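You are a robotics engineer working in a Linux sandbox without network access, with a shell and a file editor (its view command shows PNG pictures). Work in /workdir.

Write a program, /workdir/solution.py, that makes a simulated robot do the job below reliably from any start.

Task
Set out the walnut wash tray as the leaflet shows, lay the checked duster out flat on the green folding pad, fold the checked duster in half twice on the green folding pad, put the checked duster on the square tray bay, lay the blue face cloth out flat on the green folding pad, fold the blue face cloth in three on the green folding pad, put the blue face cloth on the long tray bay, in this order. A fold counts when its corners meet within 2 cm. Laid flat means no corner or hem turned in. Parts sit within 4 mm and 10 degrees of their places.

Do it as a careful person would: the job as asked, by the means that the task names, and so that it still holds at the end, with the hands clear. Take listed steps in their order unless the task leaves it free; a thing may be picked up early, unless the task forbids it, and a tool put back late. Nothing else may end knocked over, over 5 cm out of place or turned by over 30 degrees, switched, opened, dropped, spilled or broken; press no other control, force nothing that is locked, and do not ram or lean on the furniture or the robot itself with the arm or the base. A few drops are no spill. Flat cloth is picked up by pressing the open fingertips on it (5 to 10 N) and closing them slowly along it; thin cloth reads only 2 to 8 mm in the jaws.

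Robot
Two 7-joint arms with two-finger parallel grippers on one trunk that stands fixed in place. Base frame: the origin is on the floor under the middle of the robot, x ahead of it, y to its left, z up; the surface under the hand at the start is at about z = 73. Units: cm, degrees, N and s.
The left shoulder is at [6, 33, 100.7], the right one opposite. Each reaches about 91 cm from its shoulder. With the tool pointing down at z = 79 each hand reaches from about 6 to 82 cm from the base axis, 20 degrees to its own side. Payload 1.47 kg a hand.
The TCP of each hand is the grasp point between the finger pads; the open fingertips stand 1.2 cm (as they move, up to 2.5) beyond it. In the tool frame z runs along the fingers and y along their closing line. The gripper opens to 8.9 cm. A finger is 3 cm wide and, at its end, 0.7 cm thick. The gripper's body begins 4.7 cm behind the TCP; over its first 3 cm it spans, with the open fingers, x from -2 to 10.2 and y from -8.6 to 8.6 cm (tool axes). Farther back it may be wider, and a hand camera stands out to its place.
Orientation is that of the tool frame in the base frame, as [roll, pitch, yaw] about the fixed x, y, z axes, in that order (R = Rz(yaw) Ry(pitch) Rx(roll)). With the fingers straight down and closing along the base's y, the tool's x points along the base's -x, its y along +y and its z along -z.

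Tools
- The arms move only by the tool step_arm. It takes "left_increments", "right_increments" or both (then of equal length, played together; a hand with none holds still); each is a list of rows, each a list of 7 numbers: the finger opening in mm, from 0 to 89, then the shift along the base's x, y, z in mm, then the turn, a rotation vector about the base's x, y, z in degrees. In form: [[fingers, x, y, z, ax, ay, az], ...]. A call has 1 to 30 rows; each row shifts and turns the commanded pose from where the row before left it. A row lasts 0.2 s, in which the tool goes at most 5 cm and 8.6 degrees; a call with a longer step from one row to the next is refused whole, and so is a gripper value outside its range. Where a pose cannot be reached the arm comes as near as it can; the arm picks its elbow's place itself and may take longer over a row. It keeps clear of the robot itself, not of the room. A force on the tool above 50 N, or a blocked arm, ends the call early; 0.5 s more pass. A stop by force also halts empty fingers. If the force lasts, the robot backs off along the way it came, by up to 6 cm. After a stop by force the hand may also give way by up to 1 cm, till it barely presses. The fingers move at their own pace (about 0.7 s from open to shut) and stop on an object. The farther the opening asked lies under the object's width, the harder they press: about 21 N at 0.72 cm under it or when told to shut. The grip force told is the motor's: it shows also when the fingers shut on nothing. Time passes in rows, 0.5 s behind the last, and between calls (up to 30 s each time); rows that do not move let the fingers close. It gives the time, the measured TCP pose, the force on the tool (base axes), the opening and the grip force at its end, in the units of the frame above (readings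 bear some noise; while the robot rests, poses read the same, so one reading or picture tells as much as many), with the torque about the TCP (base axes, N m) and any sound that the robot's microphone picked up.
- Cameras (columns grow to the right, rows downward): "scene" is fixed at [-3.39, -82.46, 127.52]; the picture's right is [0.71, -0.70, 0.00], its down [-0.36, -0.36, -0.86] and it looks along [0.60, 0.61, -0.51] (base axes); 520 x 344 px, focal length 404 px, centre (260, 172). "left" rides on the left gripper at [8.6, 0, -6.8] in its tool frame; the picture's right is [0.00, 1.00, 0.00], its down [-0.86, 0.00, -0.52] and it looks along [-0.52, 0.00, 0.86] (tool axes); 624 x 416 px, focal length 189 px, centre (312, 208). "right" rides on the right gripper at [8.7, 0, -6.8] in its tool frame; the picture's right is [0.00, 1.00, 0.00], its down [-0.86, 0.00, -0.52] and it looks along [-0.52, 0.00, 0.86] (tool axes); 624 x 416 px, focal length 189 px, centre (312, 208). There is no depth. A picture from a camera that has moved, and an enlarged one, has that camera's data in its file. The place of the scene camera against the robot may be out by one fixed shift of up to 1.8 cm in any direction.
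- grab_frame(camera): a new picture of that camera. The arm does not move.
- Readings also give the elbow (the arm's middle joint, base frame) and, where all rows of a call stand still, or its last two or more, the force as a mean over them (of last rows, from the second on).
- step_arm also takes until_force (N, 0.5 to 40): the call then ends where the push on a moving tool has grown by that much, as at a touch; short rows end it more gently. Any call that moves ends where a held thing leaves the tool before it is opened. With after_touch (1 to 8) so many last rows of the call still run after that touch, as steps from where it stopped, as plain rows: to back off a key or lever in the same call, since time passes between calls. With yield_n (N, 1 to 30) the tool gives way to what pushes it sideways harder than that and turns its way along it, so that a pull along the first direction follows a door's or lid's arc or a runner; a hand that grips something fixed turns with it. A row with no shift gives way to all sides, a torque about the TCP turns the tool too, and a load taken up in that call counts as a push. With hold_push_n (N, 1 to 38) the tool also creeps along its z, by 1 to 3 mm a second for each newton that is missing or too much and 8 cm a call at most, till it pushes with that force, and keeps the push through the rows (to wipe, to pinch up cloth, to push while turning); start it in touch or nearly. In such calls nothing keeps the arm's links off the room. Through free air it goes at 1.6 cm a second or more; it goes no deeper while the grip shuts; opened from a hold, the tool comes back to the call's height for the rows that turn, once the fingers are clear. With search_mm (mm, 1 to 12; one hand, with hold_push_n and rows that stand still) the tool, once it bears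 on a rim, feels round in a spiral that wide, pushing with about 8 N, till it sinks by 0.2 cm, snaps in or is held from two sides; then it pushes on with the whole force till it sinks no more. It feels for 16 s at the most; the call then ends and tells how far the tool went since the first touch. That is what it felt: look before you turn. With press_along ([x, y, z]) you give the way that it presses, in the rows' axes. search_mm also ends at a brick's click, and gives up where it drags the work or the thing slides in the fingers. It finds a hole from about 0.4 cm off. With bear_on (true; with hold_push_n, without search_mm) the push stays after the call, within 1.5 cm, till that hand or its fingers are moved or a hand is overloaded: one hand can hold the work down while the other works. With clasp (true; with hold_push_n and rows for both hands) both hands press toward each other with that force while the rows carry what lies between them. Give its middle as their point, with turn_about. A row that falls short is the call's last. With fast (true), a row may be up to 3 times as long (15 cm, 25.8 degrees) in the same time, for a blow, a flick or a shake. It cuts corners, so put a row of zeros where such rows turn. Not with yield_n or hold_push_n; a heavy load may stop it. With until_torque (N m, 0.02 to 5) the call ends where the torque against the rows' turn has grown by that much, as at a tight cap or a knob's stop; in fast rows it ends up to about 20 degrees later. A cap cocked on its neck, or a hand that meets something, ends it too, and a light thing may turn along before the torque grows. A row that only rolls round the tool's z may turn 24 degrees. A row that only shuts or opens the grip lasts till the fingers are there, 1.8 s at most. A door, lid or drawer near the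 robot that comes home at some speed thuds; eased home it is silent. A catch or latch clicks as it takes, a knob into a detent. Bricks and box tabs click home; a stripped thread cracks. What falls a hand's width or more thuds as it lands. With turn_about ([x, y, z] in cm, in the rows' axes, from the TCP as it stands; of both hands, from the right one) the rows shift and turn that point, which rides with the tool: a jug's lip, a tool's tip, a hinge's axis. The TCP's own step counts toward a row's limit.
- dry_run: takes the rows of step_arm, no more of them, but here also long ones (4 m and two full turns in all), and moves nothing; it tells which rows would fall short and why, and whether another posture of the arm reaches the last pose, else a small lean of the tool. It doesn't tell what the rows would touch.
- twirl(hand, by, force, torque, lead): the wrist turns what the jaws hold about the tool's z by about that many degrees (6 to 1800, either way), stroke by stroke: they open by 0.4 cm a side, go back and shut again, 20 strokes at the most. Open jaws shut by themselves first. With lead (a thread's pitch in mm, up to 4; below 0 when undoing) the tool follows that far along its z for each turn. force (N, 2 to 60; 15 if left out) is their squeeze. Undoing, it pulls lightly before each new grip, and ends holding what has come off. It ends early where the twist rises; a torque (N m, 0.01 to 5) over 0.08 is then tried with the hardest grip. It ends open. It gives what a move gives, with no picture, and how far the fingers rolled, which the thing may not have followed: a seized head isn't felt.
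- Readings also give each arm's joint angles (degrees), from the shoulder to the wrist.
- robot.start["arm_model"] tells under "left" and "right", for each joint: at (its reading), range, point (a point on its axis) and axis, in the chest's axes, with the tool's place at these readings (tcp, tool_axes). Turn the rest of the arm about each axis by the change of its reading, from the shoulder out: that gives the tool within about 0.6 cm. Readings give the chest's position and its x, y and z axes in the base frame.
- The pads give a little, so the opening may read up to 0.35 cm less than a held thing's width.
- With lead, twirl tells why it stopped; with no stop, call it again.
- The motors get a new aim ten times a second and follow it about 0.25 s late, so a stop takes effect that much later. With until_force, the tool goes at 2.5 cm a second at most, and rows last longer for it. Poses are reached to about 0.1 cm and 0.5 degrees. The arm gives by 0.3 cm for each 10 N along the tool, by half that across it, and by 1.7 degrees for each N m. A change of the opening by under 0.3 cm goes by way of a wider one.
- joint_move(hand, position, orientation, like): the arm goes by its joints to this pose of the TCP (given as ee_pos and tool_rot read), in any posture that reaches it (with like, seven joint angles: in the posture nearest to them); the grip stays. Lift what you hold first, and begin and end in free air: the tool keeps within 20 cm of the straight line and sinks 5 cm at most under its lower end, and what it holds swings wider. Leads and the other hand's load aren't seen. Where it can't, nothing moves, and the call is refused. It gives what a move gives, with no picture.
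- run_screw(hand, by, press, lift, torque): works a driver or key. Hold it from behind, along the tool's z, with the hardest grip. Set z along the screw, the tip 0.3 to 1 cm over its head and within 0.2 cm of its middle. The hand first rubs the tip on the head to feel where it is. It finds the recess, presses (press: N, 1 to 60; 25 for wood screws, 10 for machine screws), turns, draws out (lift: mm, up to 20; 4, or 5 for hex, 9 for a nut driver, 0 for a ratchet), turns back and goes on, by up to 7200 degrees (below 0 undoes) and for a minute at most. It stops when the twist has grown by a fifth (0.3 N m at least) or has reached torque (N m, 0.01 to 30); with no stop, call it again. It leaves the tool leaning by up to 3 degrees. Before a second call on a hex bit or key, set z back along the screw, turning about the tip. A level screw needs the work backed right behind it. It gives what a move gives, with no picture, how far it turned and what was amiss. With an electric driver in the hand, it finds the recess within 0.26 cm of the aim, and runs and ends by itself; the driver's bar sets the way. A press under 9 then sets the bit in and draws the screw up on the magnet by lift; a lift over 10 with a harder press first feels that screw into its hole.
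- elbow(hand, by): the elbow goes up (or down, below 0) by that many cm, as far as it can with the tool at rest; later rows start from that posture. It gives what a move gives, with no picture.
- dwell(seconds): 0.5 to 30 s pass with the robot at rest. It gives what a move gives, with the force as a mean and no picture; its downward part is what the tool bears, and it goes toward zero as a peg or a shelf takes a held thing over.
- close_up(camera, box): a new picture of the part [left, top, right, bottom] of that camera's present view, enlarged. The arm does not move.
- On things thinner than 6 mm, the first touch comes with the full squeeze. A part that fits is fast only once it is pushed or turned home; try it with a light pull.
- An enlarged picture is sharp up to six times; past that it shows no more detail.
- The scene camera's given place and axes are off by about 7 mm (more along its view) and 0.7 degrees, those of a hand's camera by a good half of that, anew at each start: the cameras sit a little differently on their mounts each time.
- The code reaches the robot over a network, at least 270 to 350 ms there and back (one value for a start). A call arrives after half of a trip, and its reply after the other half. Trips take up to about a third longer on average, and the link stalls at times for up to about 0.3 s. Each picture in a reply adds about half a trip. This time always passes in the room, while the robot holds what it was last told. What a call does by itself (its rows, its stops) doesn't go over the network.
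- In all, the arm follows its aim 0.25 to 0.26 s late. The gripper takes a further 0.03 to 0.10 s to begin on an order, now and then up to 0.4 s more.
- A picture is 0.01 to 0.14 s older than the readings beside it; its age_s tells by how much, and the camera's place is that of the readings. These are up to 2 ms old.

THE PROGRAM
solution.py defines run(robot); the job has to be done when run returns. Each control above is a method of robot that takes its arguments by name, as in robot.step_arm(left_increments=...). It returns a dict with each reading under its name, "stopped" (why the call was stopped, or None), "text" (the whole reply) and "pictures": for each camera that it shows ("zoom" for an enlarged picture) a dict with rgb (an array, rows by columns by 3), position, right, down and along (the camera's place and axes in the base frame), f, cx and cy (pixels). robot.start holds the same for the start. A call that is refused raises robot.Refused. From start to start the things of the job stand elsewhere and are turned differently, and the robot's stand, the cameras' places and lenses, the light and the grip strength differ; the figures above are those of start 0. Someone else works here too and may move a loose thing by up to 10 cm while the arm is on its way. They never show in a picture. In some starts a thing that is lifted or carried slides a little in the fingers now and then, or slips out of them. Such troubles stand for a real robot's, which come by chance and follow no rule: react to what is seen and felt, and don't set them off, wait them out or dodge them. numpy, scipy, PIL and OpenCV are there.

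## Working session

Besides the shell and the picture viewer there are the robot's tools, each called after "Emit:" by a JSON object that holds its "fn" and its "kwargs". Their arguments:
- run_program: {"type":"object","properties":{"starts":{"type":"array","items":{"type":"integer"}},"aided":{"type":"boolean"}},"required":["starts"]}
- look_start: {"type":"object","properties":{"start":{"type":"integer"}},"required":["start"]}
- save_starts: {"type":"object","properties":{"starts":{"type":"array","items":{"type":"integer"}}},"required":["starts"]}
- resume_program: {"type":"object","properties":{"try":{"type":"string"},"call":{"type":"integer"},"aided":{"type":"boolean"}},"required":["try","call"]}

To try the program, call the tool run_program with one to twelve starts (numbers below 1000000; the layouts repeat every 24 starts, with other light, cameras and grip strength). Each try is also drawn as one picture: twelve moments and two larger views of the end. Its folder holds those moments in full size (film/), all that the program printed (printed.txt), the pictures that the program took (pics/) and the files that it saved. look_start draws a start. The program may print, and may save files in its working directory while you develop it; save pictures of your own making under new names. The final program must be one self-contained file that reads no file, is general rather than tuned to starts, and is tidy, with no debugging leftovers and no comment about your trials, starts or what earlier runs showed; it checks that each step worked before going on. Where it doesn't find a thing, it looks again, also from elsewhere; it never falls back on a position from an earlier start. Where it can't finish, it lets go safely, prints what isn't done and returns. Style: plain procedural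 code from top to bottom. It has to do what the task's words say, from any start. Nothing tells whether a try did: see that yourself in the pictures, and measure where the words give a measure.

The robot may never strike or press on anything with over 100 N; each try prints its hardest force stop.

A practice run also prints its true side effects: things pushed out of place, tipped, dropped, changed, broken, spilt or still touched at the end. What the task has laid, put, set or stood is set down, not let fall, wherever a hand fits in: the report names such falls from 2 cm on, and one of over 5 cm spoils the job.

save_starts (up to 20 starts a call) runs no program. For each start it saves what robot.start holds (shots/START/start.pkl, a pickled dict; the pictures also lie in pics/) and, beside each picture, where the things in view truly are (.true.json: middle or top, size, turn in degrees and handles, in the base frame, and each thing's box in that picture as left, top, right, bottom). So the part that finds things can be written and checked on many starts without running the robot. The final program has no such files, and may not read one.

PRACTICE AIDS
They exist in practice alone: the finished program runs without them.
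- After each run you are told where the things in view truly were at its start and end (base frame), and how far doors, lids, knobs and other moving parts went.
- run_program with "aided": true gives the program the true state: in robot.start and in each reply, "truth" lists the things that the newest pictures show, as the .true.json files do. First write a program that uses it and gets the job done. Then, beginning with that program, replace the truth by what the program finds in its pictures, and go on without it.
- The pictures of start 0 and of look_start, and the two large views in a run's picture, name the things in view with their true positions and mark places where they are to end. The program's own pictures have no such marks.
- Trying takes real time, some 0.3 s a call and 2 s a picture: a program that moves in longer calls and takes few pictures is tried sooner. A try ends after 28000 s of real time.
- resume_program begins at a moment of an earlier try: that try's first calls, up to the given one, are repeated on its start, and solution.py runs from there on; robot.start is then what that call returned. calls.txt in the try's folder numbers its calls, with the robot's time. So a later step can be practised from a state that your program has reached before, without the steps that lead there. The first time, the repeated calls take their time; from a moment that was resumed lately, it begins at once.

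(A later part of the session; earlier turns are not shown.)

View /workdir/dev/m.png

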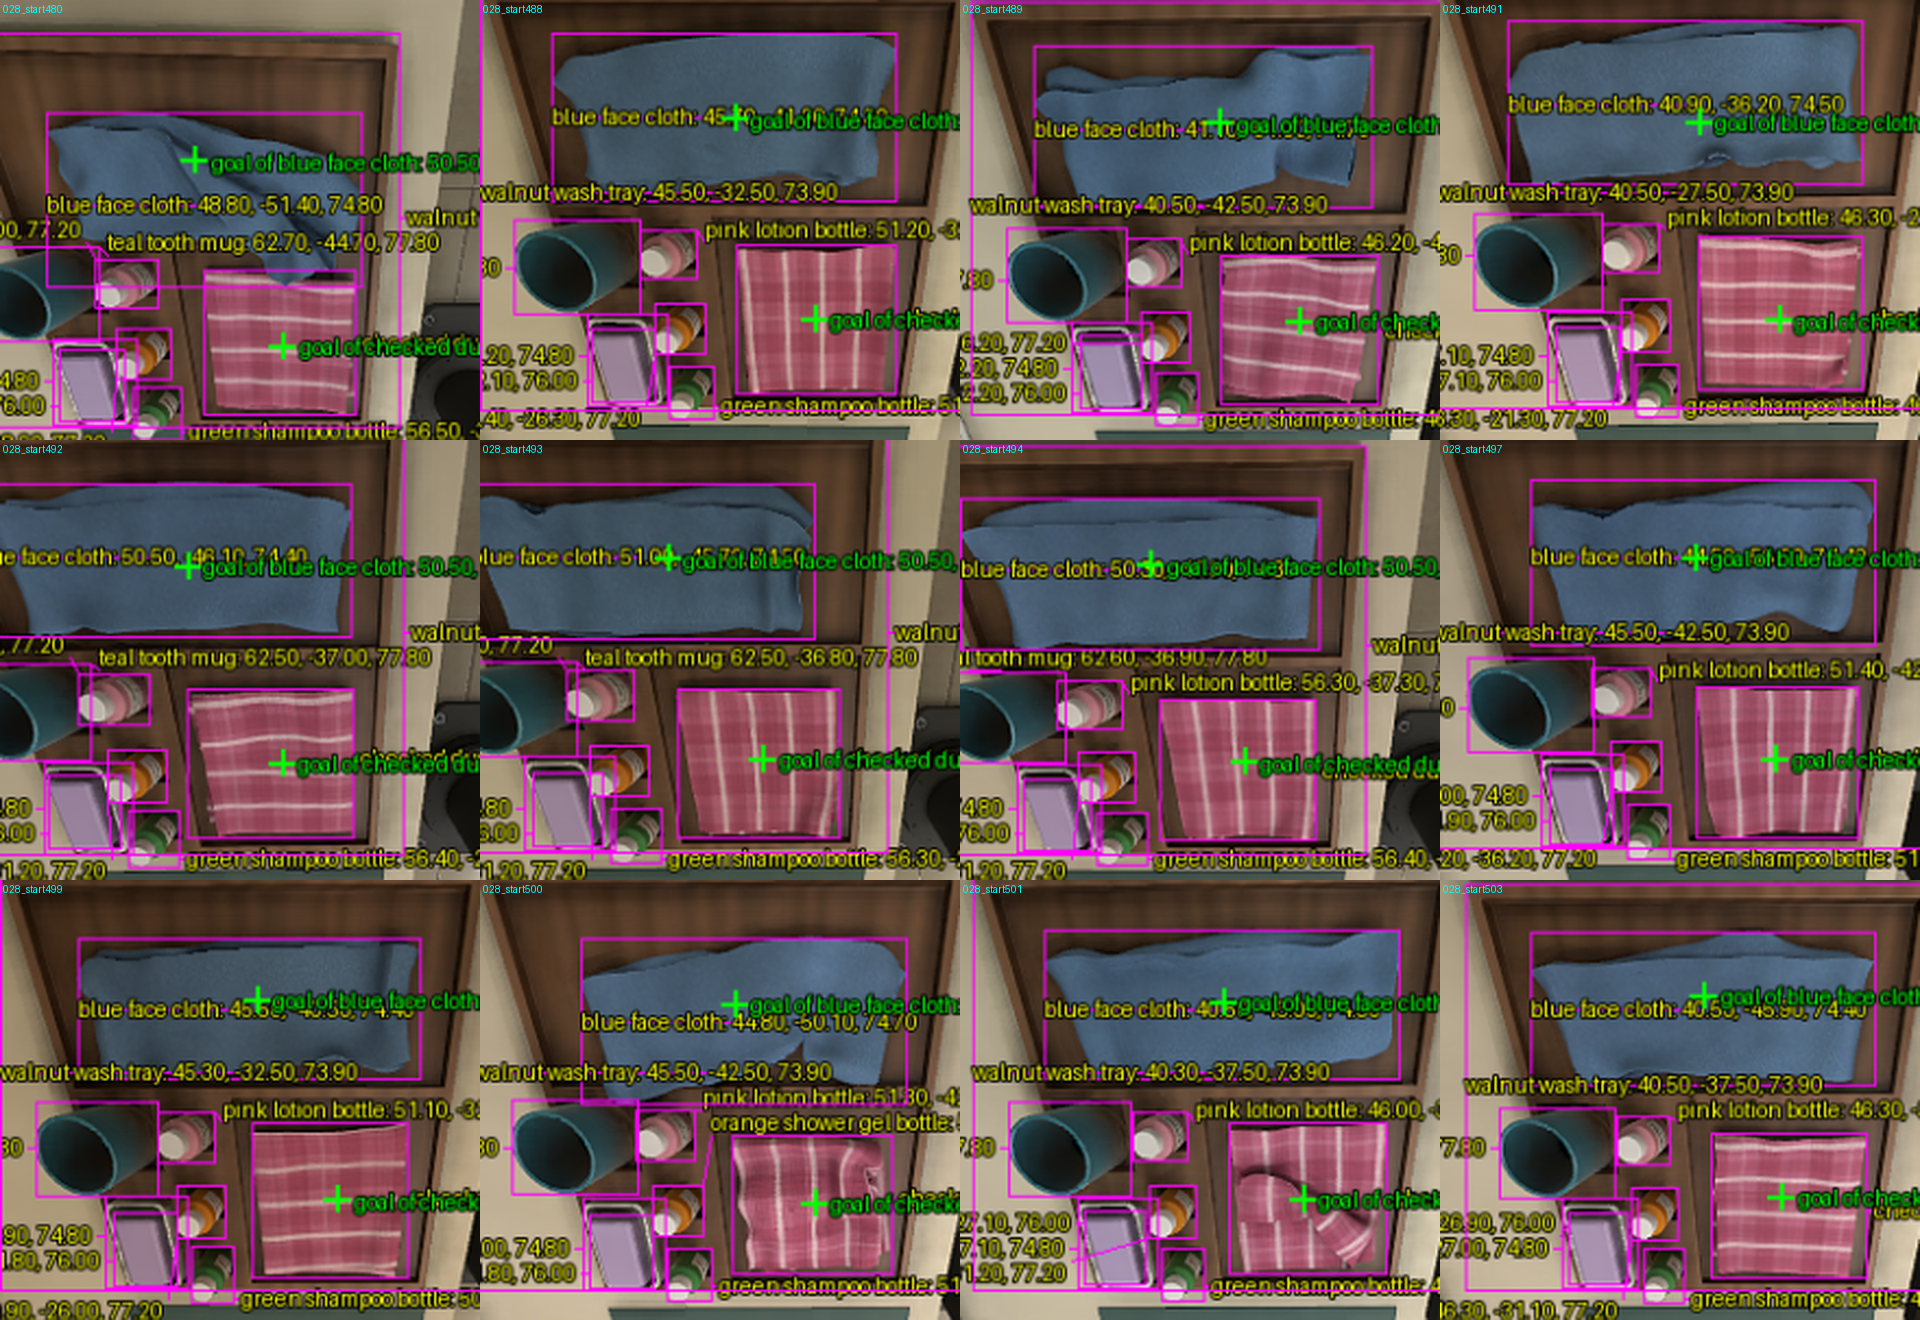

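```bash
cd /workdir; grep -B4 -h "did not get there" runs/028_start*/log.txt | cut -c1-260
```

```text
1834s #149 early row 1 (row 1: the arm would meet the other arm; short by 2.5 cm and 0.0 degrees)
1835s #149 early row 1 (row 1: the arm would meet the other arm; short by 4.3 cm and 0.0 degrees)
1836s #149 early row 1 (row 1: the arm would meet the other arm; short by 4.5 cm and 0.0 degrees)
1836s #149 short left [44.65, -23.71, 92.92, 187.18, 4.74, 0.6, 52.0] [44.85, -23.8, 80.08] [187.29, 3.3, 0.22] [65.4, 54.5, -15.0, 64.6, 10.6, 60.6, 58.9]
1836s #149 TROUBLE the left hand did not get there
--
811s #79 LOOK area 582 sides [26.9, 23.5, 25.7, 20.9] gaps [0.1, 0.1, 0.8, 0.2] mid [-1.1, 0.6] K [(8, 14, 85, 0.5), (-14, 14, 80, 1.7), (-11, -13, 90, 0.8), (12, -13, 84, 1.0)]
811s #79 HEAP
823s #79 [pinched] rt=1184 L[29.9, 19.32, 76.0] w1.28 R[35.43, -24.62, 104.06] w8.9
827s #79 short left [37.45, 8.42, 122.0, 270.0, 0.0, -35.0, 0.0] [35.83, 10.84, 118.14] [279.5, 0.23, -27.16] [31.9, -29.2, -7.5, 115.4, 21.0, 81.9, 123.6]
827s #79 TROUBLE the left hand did not get there
--
1822s #147 SMOOTH d
1839s #148 LOOK area 615 sides [24.2, 25.4, 24.6, 25.2] gaps [0.5, 1.0, 1.1, 0.1] mid [-1.8, -0.7] K [(9, 12, 105, 1.8), (-14, 13, 89, 0.8), (-14, -13, 92, 2.5), (9, -14, 104, 1.0)]
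1839s #148 WIPE
1852s #148 short left [59.25, 8.44, 83.76, 134.78, 0.0, 0.0, 46.5] [59.89, 8.34, 80.44] [135.21, 1.35, -0.49] [22.9, 33.6, 2.0, 98.8, -1.7, 46.3, -19.1]
1852s #148 TROUBLE the left hand did not get there
--
750s #71 early row 2 (row 2: the arm would meet the other arm; short by 3.5 cm and 0.0 degrees)
751s #71 early row 1 (row 1: the arm would meet the other arm; short by 3.6 cm and 0.0 degrees)
752s #71 early row 1 (row 1: the arm would meet the other arm; short by 3.6 cm and 0.0 degrees)
752s #71 short left [40.48, -10.06, 92.8, 174.84, 0.0, 0.0, 52.0] [40.63, -10.23, 81.66] [175.0, 0.42, 0.16] [29.1, 28.9, 24.8, 107.2, -16.5, 47.3, 57.4]
752s #71 TROUBLE the left hand did not get there
--
1181s #103 FOLD checked duster
1192s #103 [pinched] rt=2276 L[43.77, 0.97, 75.92] w0.2 R[44.61, -13.87, 75.9] w0.25
1219s #103 early row 5 (row 5: joint 1 at its end (1 is at the shoulder); short by 0.7 cm and 8.0 degrees)
1219s #103 short right [43.5, -1.92, 77.02, 180.0, 0.0, -40.0, 0.0] [43.59, -2.64, 77.34] [179.7, -0.17, -32.0] [175.4, -82.2, -94.5, 94.5, -82.9, 117.0, 89.5]
1219s #103 TROUBLE the right hand did not get there
--
1770s #143 SMOOTH d
1786s #144 LOOK area 604 sides [24.0, 25.7, 23.5, 25.6] gaps [0.7, 2.2, 0.1, 0.0] mid [1.1, 0.9] K [(14, 13, 88, 0.6), (-10, 15, 79, 2.1), (-12, -11, 97, 0.7), (8, -13, 142, 3.9), (12, -10, 122, 2.1)]
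1786s #144 WIPE
1804s #144 short right [54.97, -16.12, 83.28, 217.95, 0.0, 0.0, 69.57] [55.47, -15.91, 78.75] [217.9, 0.96, 0.24] [22.5, 24.5, -3.6, 116.9, 2.4, 37.6, -20.5]
1804s #144 TROUBLE the right hand did not get there
--
2716s #204 SMOOTH d
2732s #205 LOOK area 612 sides [25.4, 24.4, 25.5, 24.3] gaps [1.5, 0.0, 2.0, 0.4] mid [-1.8, 0.8] K [(9, 14, 96, 0.9), (-13, 13, 127, 2.8), (-15, 10, 138, 3.3), (-13, -13, 88, 0.7), (11, -8, 127, 2.8)]
2732s #205 WIPE
2750s #205 short right [53.95, -15.05, 83.4, 227.12, 0.0, 0.0, 65.99] [54.1, -14.86, 79.7] [226.9, 1.0, -0.25] [9.2, 22.5, 11.9, 118.7, -8.2, 38.7, -20.2]
2750s #205 TROUBLE the right hand did not get there
--
2826s #209 SMOOTH d
2842s #210 LOOK area 619 sides [25.5, 24.6, 25.5, 24.1] gaps [1.2, 0.1, 0.6, 0.2] mid [-1.7, 0.6] K [(9, 14, 90, 0.7), (-13, 13, 125, 2.6), (-15, 10, 136, 2.9), (-13, -13, 89, 0.5), (11, -11, 94, 1.6)]
2842s #210 WIPE
2854s #210 short left [33.27, 3.94, 83.71, 226.97, 0.0, 0.0, 49.88] [33.6, 3.61, 78.8] [227.0, 0.59, -0.55] [59.1, 6.9, -12.0, 143.3, 2.8, 29.2, 91.8]
2854s #210 TROUBLE the left hand did not get there
```

```bash
cd /workdir; for d in runs/028_start*; do grep -B6 " PUT " $d/log.txt | grep -A6 -E "short of" | grep -E "short of|lifted|LOOK|PUT" | uniq | sed -E "s|^[0-9]+s #[0-9]+|$(basename $d | cut -c10-)|; s/rt=[0-9]+//" | cut -c1-250; done; grep -A3 nudged runs/028_start480/log.txt
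```

```text
480 short of the bay 5.4 [7.98, -57.69] 2.2 1.9
480 [lifted]  L[40.32, -4.98, 93.33] w0.46 R[54.35, -6.73, 92.99] w0.93
480 LOOK area 195 sides [24.1, 8.6, 23.2, 8.1] gaps [1.4, 1.0, 0.0, 0.2] mid [-2.3, -39.1] K [(11, -36, 75, 2.2), (-12, -32, 91, 1.6), (-15, -38, 130, 4.5), (-13, -41, 128, 4.3), (9, -44, 97, 1.0)]
480 PUT -0.46 2.58 1.9
480 short of the bay 5.4 [7.91, -57.7] 2.2 1.9
480 [lifted]  L[40.51, -3.78, 93.44] w1.23 R[54.61, -5.57, 92.94] w0.47
480 LOOK area 188 sides [24.4, 7.8, 24.4, 7.8] gaps [1.0, 0.3, 0.1, 0.5] mid [-1.8, -39.1] K [(11, -37, 81, 1.4), (-13, -33, 92, 1.4), (-14, -40, 105, 1.3), (9, -45, 90, 1.6)]
480 PUT -0.51 2.07 1.9
480 short of the bay 5.7 [7.26, -57.96] 2.2 2.2
480 [lifted]  L[44.1, -3.87, 93.29] w0.41 R[58.14, -5.68, 93.22] w1.27
480 LOOK area 204 sides [25.6, 8.4, 22.6, 9.5] gaps [2.3, 2.2, 0.3, 0.6] mid [-1.9, -39.9] K [(10, -37, 80, 2.1), (-12, -34, 139, 4.0), (10, -44, 107, 2.1)]
480 PUT 0.43 2.53 2.2
488 short of the bay 0.0 [7.21, -31.95] 0.0 0.0
488 [lifted]  L[39.71, -2.57, 93.42] w0.49 R[53.41, -2.53, 93.11] w0.43
488 LOOK area 193 sides [8.3, 23.7, 8.8, 22.0] gaps [0.5, 1.0, 1.0, 0.3] mid [0.4, -44.9] K [(12, -40, 113, 3.2), (11, -39, 108, 3.3), (-11, -41, 90, 1.1), (-12, -49, 81, 1.5), (13, -47, 95, 2.6)]
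488 PUT -0.04 -1.7 0.0
489 short of the bay 0.0 [7.44, -55.94] 0.0 0.0
489 [lifted]  L[35.62, -0.58, 93.87] w0.57 R[49.88, -0.13, 93.17] w0.44
489 LOOK area 183 sides [7.3, 24.6, 8.4, 22.1] gaps [0.1, 0.8, 0.5, 1.0] mid [0.4, -44.6] K [(13, -47, 122, 3.9), (12, -40, 101, 1.0), (-11, -41, 81, 1.2), (-12, -49, 95, 1.6), (11, -49, 119, 3.3)]
489 PUT -0.12 -1.99 0.0
491 short of the bay 0.0 [7.03, -31.99] 0.0 0.0
491 [lifted]  L[32.67, 3.38, 93.45] w0.42 R[46.1, 2.73, 92.97] w0.62
491 LOOK area 186 sides [7.8, 24.0, 8.8, 21.6] gaps [0.1, 1.2, 0.9, 0.1] mid [0.1, -44.9] K [(12, -40, 81, 1.8), (-11, -40, 87, 0.5), (-12, -48, 95, 1.2), (12, -48, 75, 3.5)]
491 PUT 0.41 -1.99 0.0
491 short of the bay 0.0 [7.03, -31.99] 0.0 0.0
491 [lifted]  L[33.9, 3.44, 93.87] w0.76 R[48.27, 4.14, 93.21] w0.39
491 LOOK area 189 sides [8.1, 23.4, 7.9, 24.4] gaps [0.3, 0.9, 1.0, 0.0] mid [0.8, -44.9] K [(13, -40, 79, 0.9), (-12, -41, 85, 1.2), (-11, -49, 90, 0.9), (13, -47, 109, 2.3)]
491 PUT -0.53 -2.27 0.0
492 short of the bay 0.0 [7.02, -56.0] 0.0 0.0
492 [lifted]  L[44.21, 3.51, 93.8] w0.47 R[58.54, 2.52, 93.5] w0.65
492 LOOK area 200 sides [8.2, 25.9, 8.6, 23.0] gaps [0.1, 1.2, 1.2, 0.2] mid [0.1, -44.7] K [(12, -40, 81, 1.4), (-12, -40, 89, 1.0), (-13, -48, 88, 1.6), (13, -48, 84, 1.3)]
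492 PUT -0.65 -2.39 0.0
493 short of the bay 0.0 [6.99, -56.0] 0.0 0.0
493 [lifted]  L[41.51, 4.89, 93.41] w0.62 R[55.18, 4.25, 92.98] w0.64
493 LOOK area 202 sides [9.7, 22.9, 8.7, 21.4] gaps [0.3, 1.4, 0.8, 0.1] mid [0.1, -44.6] K [(10, -39, 103, 2.6), (-11, -39, 87, 1.5), (-11, -49, 100, 1.1), (12, -47, 92, 2.4)]
493 PUT 0.61 -1.02 0.0
493 short of the bay 0.0 [7.05, -55.99] 0.0 0.0
493 [lifted]  L[41.82, 3.93, 93.7] w0.59 R[55.28, 2.55, 93.29] w0.37
493 LOOK area 190 sides [9.0, 24.0, 7.6, 23.2] gaps [0.0, 1.9, 0.2, 0.5] mid [0.9, -44.2] K [(13, -40, 95, 0.7), (-10, -40, 98, 1.8), (-11, -47, 118, 2.9), (12, -48, 95, 1.8)]
493 PUT 0.05 -2.03 0.0
494 short of the bay 0.0 [7.07, -55.99] 0.0 0.0
494 [lifted]  L[41.63, 3.78, 93.71] w1.01 R[55.69, 3.09, 93.37] w0.72
494 LOOK area 214 sides [8.3, 26.5, 9.5, 23.5] gaps [0.1, 0.9, 1.9, 0.3] mid [-0.2, -44.7] K [(13, -47, 88, 0.8), (12, -40, 79, 1.9), (-13, -40, 87, 1.0), (-13, -48, 88, 0.4)]
494 PUT -0.02 -1.93 0.0
497 short of the bay 0.9 [10.65, -55.99] 0.0 0.0
497 [lifted]  L[40.99, 0.03, 93.37] w0.66 R[54.74, -0.75, 93.03] w0.47
497 LOOK area 189 sides [8.3, 24.8, 9.2, 20.5] gaps [0.1, 1.6, 1.9, 0.1] mid [-0.6, -44.3] K [(10, -39, 97, 2.9), (-7, -41, 157, 9.8), (-11, -40, 83, 1.7), (-12, -48, 91, 0.6), (9, -47, 144, 4.4), (11, -46, 115, 3.0)]
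497 PUT 1.52 -1.25 0.0
497 short of the bay 0.9 [10.64, -55.99] 0.0 0.0
497 [lifted]  L[37.06, -1.19, 93.51] w0.51 R[50.72, -1.11, 93.0] w0.85
497 LOOK area 189 sides [5.8, 23.3, 11.0, 22.3] gaps [0.0, 0.3, 2.8, 0.8] mid [-0.0, -44.7] K [(10, -39, 103, 2.3), (-11, -39, 75, 2.7), (-11, -48, 90, 0.7), (12, -46, 124, 4.4)]
497 PUT 1.2 -0.97 0.0
497 short of the bay 0.9 [10.61, -56.0] 0.0 0.0
497 [lifted]  L[38.93, -0.56, 93.73] w0.63 R[53.36, -1.16, 93.19] w0.58
497 LOOK area 187 sides [8.1, 24.7, 8.0, 22.3] gaps [0.1, 1.5, 0.2, 0.1] mid [-1.2, -44.2] K [(10, -39, 84, 1.6), (-12, -39, 79, 2.6), (-13, -48, 100, 2.0), (11, -48, 84, 1.6)]
497 PUT -0.25 -1.15 0.0
499 short of the bay 0.0 [7.31, -31.93] 0.0 0.0
499 [lifted]  L[39.21, -0.71, 93.77] w0.54 R[53.61, -1.02, 93.15] w0.57
499 LOOK area 188 sides [7.7, 23.3, 8.1, 24.4] gaps [0.2, 0.5, 0.9, 0.0] mid [0.1, -44.2] K [(12, -39, 77, 2.2), (-13, -41, 82, 2.1), (-12, -48, 91, 0.9), (12, -46, 114, 3.7)]
499 PUT -0.49 -1.77 0.0
500 short of the bay 0.9 [10.69, -55.98] 0.0 0.0
500 [lifted]  L[40.1, -0.59, 93.44] w0.32 R[53.9, -1.06, 92.97] w0.39
500 LOOK area 191 sides [23.9, 7.3, 22.1, 9.7] gaps [2.4, 0.1, 0.2, 0.2] mid [-1.0, -43.7] K [(10, -39, 95, 1.3), (-11, -39, 97, 2.5), (-13, -45, 125, 3.2), (11, -47, 85, 0.7)]
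500 PUT 0.55 -1.11 0.0
500 short of the bay 0.9 [10.62, -56.0] 0.0 0.0
500 [lifted]  L[40.47, -0.99, 93.5] w0.66 R[54.15, -0.56, 92.9] w0.39
500 LOOK area 180 sides [8.4, 22.8, 8.2, 21.4] gaps [0.2, 0.7, 1.4, 0.0] mid [-0.5, -44.2] K [(10, -39, 69, 2.4), (-11, -39, 72, 2.7), (-12, -48, 78, 1.5), (9, -47, 127, 2.3), (11, -44, 134, 3.9)]
500 PUT 0.56 -1.18 0.0
500 short of the bay 0.9 [10.71, -55.98] 0.0 0.0
500 [lifted]  L[36.1, -1.15, 93.56] w0.46 R[49.92, 0.11, 93.01] w0.4
500 LOOK area 181 sides [7.4, 23.0, 8.6, 22.4] gaps [0.0, 1.8, 0.7, 0.0] mid [-0.9, -43.8] K [(11, -38, 66, 3.4), (-11, -39, 89, 0.7), (-12, -47, 108, 2.6), (11, -46, 94, 0.7)]
500 PUT -0.14 -0.14 0.0
501 short of the bay 0.0 [7.19, -31.96] 0.0 0.0
501 [lifted]  L[33.86, 3.21, 93.64] w0.34 R[48.12, 3.06, 93.23] w0.53
501 LOOK area 189 sides [8.1, 25.2, 7.7, 23.6] gaps [0.8, 0.6, 0.4, 0.0] mid [-0.7, -44.4] K [(11, -40, 94, 0.6), (-13, -42, 100, 1.7), (-13, -49, 89, 0.7), (12, -47, 82, 1.6)]
501 PUT -0.55 -2.11 0.0
503 short of the bay 0.0 [7.0, -32.0] 0.0 0.0
503 [lifted]  L[35.13, 3.09, 93.84] w0.55 R[49.45, 2.66, 93.21] w0.67
503 LOOK area 191 sides [9.0, 24.7, 7.5, 22.5] gaps [0.0, 1.7, 0.4, 0.1] mid [0.0, -44.5] K [(11, -40, 89, 0.9), (-11, -40, 85, 1.3), (-12, -48, 99, 1.4), (13, -47, 80, 1.7)]
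503 PUT -0.23 -2.02 0.0
1303s #108 [nudged] rt=2549 L[40.05, 21.58, 103.96] w8.91 R[52.74, -62.4, 75.33] w8.01
1309s #109 tray [50.41, -45.02, -0.63] 205 0.6
1312s #110 tray [50.41, -44.95, -0.61] 75 0.09
1312s #110 short of the bay 5.4 [7.98, -57.69] 2.2 1.9
```

```bash
cd /workdir; for v in 14 15 16 17 18 19 20 21 22; do echo "v$v: $(grep -h '^def ' src_v$v/c_cloth.py | sed 's/def //; s/(.*//' | sed -n '/fold_line/,$p' | tr '\n' ' ')"; done; for r in 017 018 019 020 021 022 023 024 025; do d=$(ls -d runs/${r}_start* | head -1); echo "== $d $(ls -d runs/${r}_start* | wc -l)"; sed -n '/^def attempt/,$p' $d/solution.py | grep -vE "^\s*(try|except|import)" | cut -c1-200 | head -50 | grep -E "log\(|VAR|=\[" | head -14; done
```

```text
v14: 
v15: fold_line drawn_in lift_by_line lay_crease inward_fold fold_in_half fold_in_half_again fold_in_three bay_middle put_in_square_bay put_in_long_bay 
v16: fold_line drawn_in lift_by_line lay_crease crosswise fold_in_half fold_over bay_middle draw_into_square_bay facing sling_into_bay put_in_long_bay 
v17: fold_line drawn_in lift_by_line lay_crease crosswise fold_in_half fold_once fold_twice fold_in_three bay_middle draw_into_square_bay facing sling_into_bay 
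v18: fold_line drawn_in lift_by_line lay_crease crosswise fold_once fold_again smooth_pack fold_in_three bay_middle draw_into_square_bay facing sling_into_long_bay 
v19: fold_line drawn_in lift_by_line lay_crease crosswise fold_once fold_again book fold_like_a_book fold_in_four fold_strip_like_a_book fold_again_by_line fold_in_three bay_middle draw_into_square_bay facing sling_into_long_bay 
v20: fold_line drawn_in lift_by_line lay_crease crosswise book fold_in_four cloth_end fold_in_three bay_middle draw_into_square_bay facing sling_into_long_bay 
v21: fold_line drawn_in lift_by_line lay_crease crosswise folding_way book fold_in_four cloth_end fold_in_three bay_middle draw_into_square_bay facing sling_into_long_bay 
v22: fold_line drawn_in lift_by_line lay_crease crosswise folding_way book fold_in_four cloth_end fold_in_three bay_middle draw_into_square_bay facing sling_into_long_bay 
== runs/017_start0 12
    log('X'+f.__name__)
            log('FOLD')
DUSTERS=[0,4,10,6,12,16]; BLUES=[3,7,11,1,5,15]
== runs/018_start0 12
== runs/019_start1 12
    line=lay_flat(cloth,find_cloth(cloth,(2,26))); log('FOLD',PLAN[k]); v=PLAN[k]; way=-LEFT
    line=lay_flat(cloth,find_cloth(cloth,(14,30))); log('FOLD')
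        attempt(duster,k); log('BLUE'); attempt(blue,k)
STARTS=[1,4,10,6,12,16,9,2,3,11,15,13]
PLAN=[('C',5.5,0,-AHEAD),('C',4.5,0,-LEFT),('C',5.5,1,-LEFT),('C',6.5,1,-AHEAD),('S',5.5,-AHEAD),('S',4.5,-LEFT),('B',0,0.9),('B',0.8,1.2),('B',1.3,1.5),('A',0),('A',1.5),('A',2.5)]
== runs/020_start0 12
    line=lay_flat(cloth,find_cloth(cloth,(2,26))); v=PLAN[k%6]; log('FOLD',v); state.update(lead=v[0],inset=(6.0,6.6)[k//6],sled=v[1:])
    line=lay_flat(cloth,find_cloth(cloth,(14,30))); state['short']=(1.9,2.6)[k%2]; log('FOLD',state['short'])
        attempt(duster,k); log('BLUE'); attempt(blue,k)
STARTS=[0,1,6,12,16,3,2,9,13,15,10,22]
PLAN=[(1.8,3.2,4,0),(1.5,2.2,4,0),(1.5,2.2,8,0),(0.9,1.0,4,36),(0.9,1.9,4,40),(1.5,2.7,4,0)]
== runs/021_start0 12
    line=lay_flat(cloth,find_cloth(cloth,(2,26))); log('FOLD')
        state['sled']=(*SLED[(k//2+1)%3],True); log('SLED',state['sled']); draw_into_square_bay(cloth,line); line=find_cloth(cloth)
    state['sled']=(*SLED[k//2%3],False); log('SLED',state['sled'])
    line=lay_flat(cloth,find_cloth(cloth,(14,30))); log('FOLD')
        state['sling']=(*SLING[(k+j)%4],j<2); log('SLING',state['sling'])
        attempt(duster,k); log('BLUE'); attempt(blue,k)
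STARTS=[0,12,4,5,10,6,16,3,7,15,22,8]
SLED=[(2.5,0.5),(3.0,0.7),(2.2,0.35)]
SLING=[(3.2,0.4,0),(3.2,0.6,0),(2.4,0.4,0),(3.2,0.45,44)]
== runs/022_start0 12
    line=lay_flat(cloth,find_cloth(cloth,(0,0) if j else (14,30))); log('FOLD')
    state['sling']=(*SLING[(k+j)%2],trial); log('SLING',state['sling'])
            if 'done' not in state: log('BLUE'); attempt(blue,k,j)
STARTS=[0,12,4,5,10,6,2,3,7,15,22,9]
SLING=[(3.2,1.7),(4.2,1.7)]
== runs/023_start7 1
== runs/024_start10 1
== runs/025_start10 12
        move({**shifted(0),'rows':7},hold_push_n=8); r=state['reading']; o=[]
        log('STACK',depth,o)
    line=lay_flat(cloth,find_cloth(cloth,(14,30))); log('FOLD')
        state['sling']=(4.2,(0.1,0.2)[(k+j)%2],9,(0.9,0.7)[k//2%2],(1,2,0)[j]); log('SLING',state['sling'])
        log('BLUE'); attempt(blue,k)
STARTS=[8,12,4,5,10,6,2,11,7,15,22,9]
```

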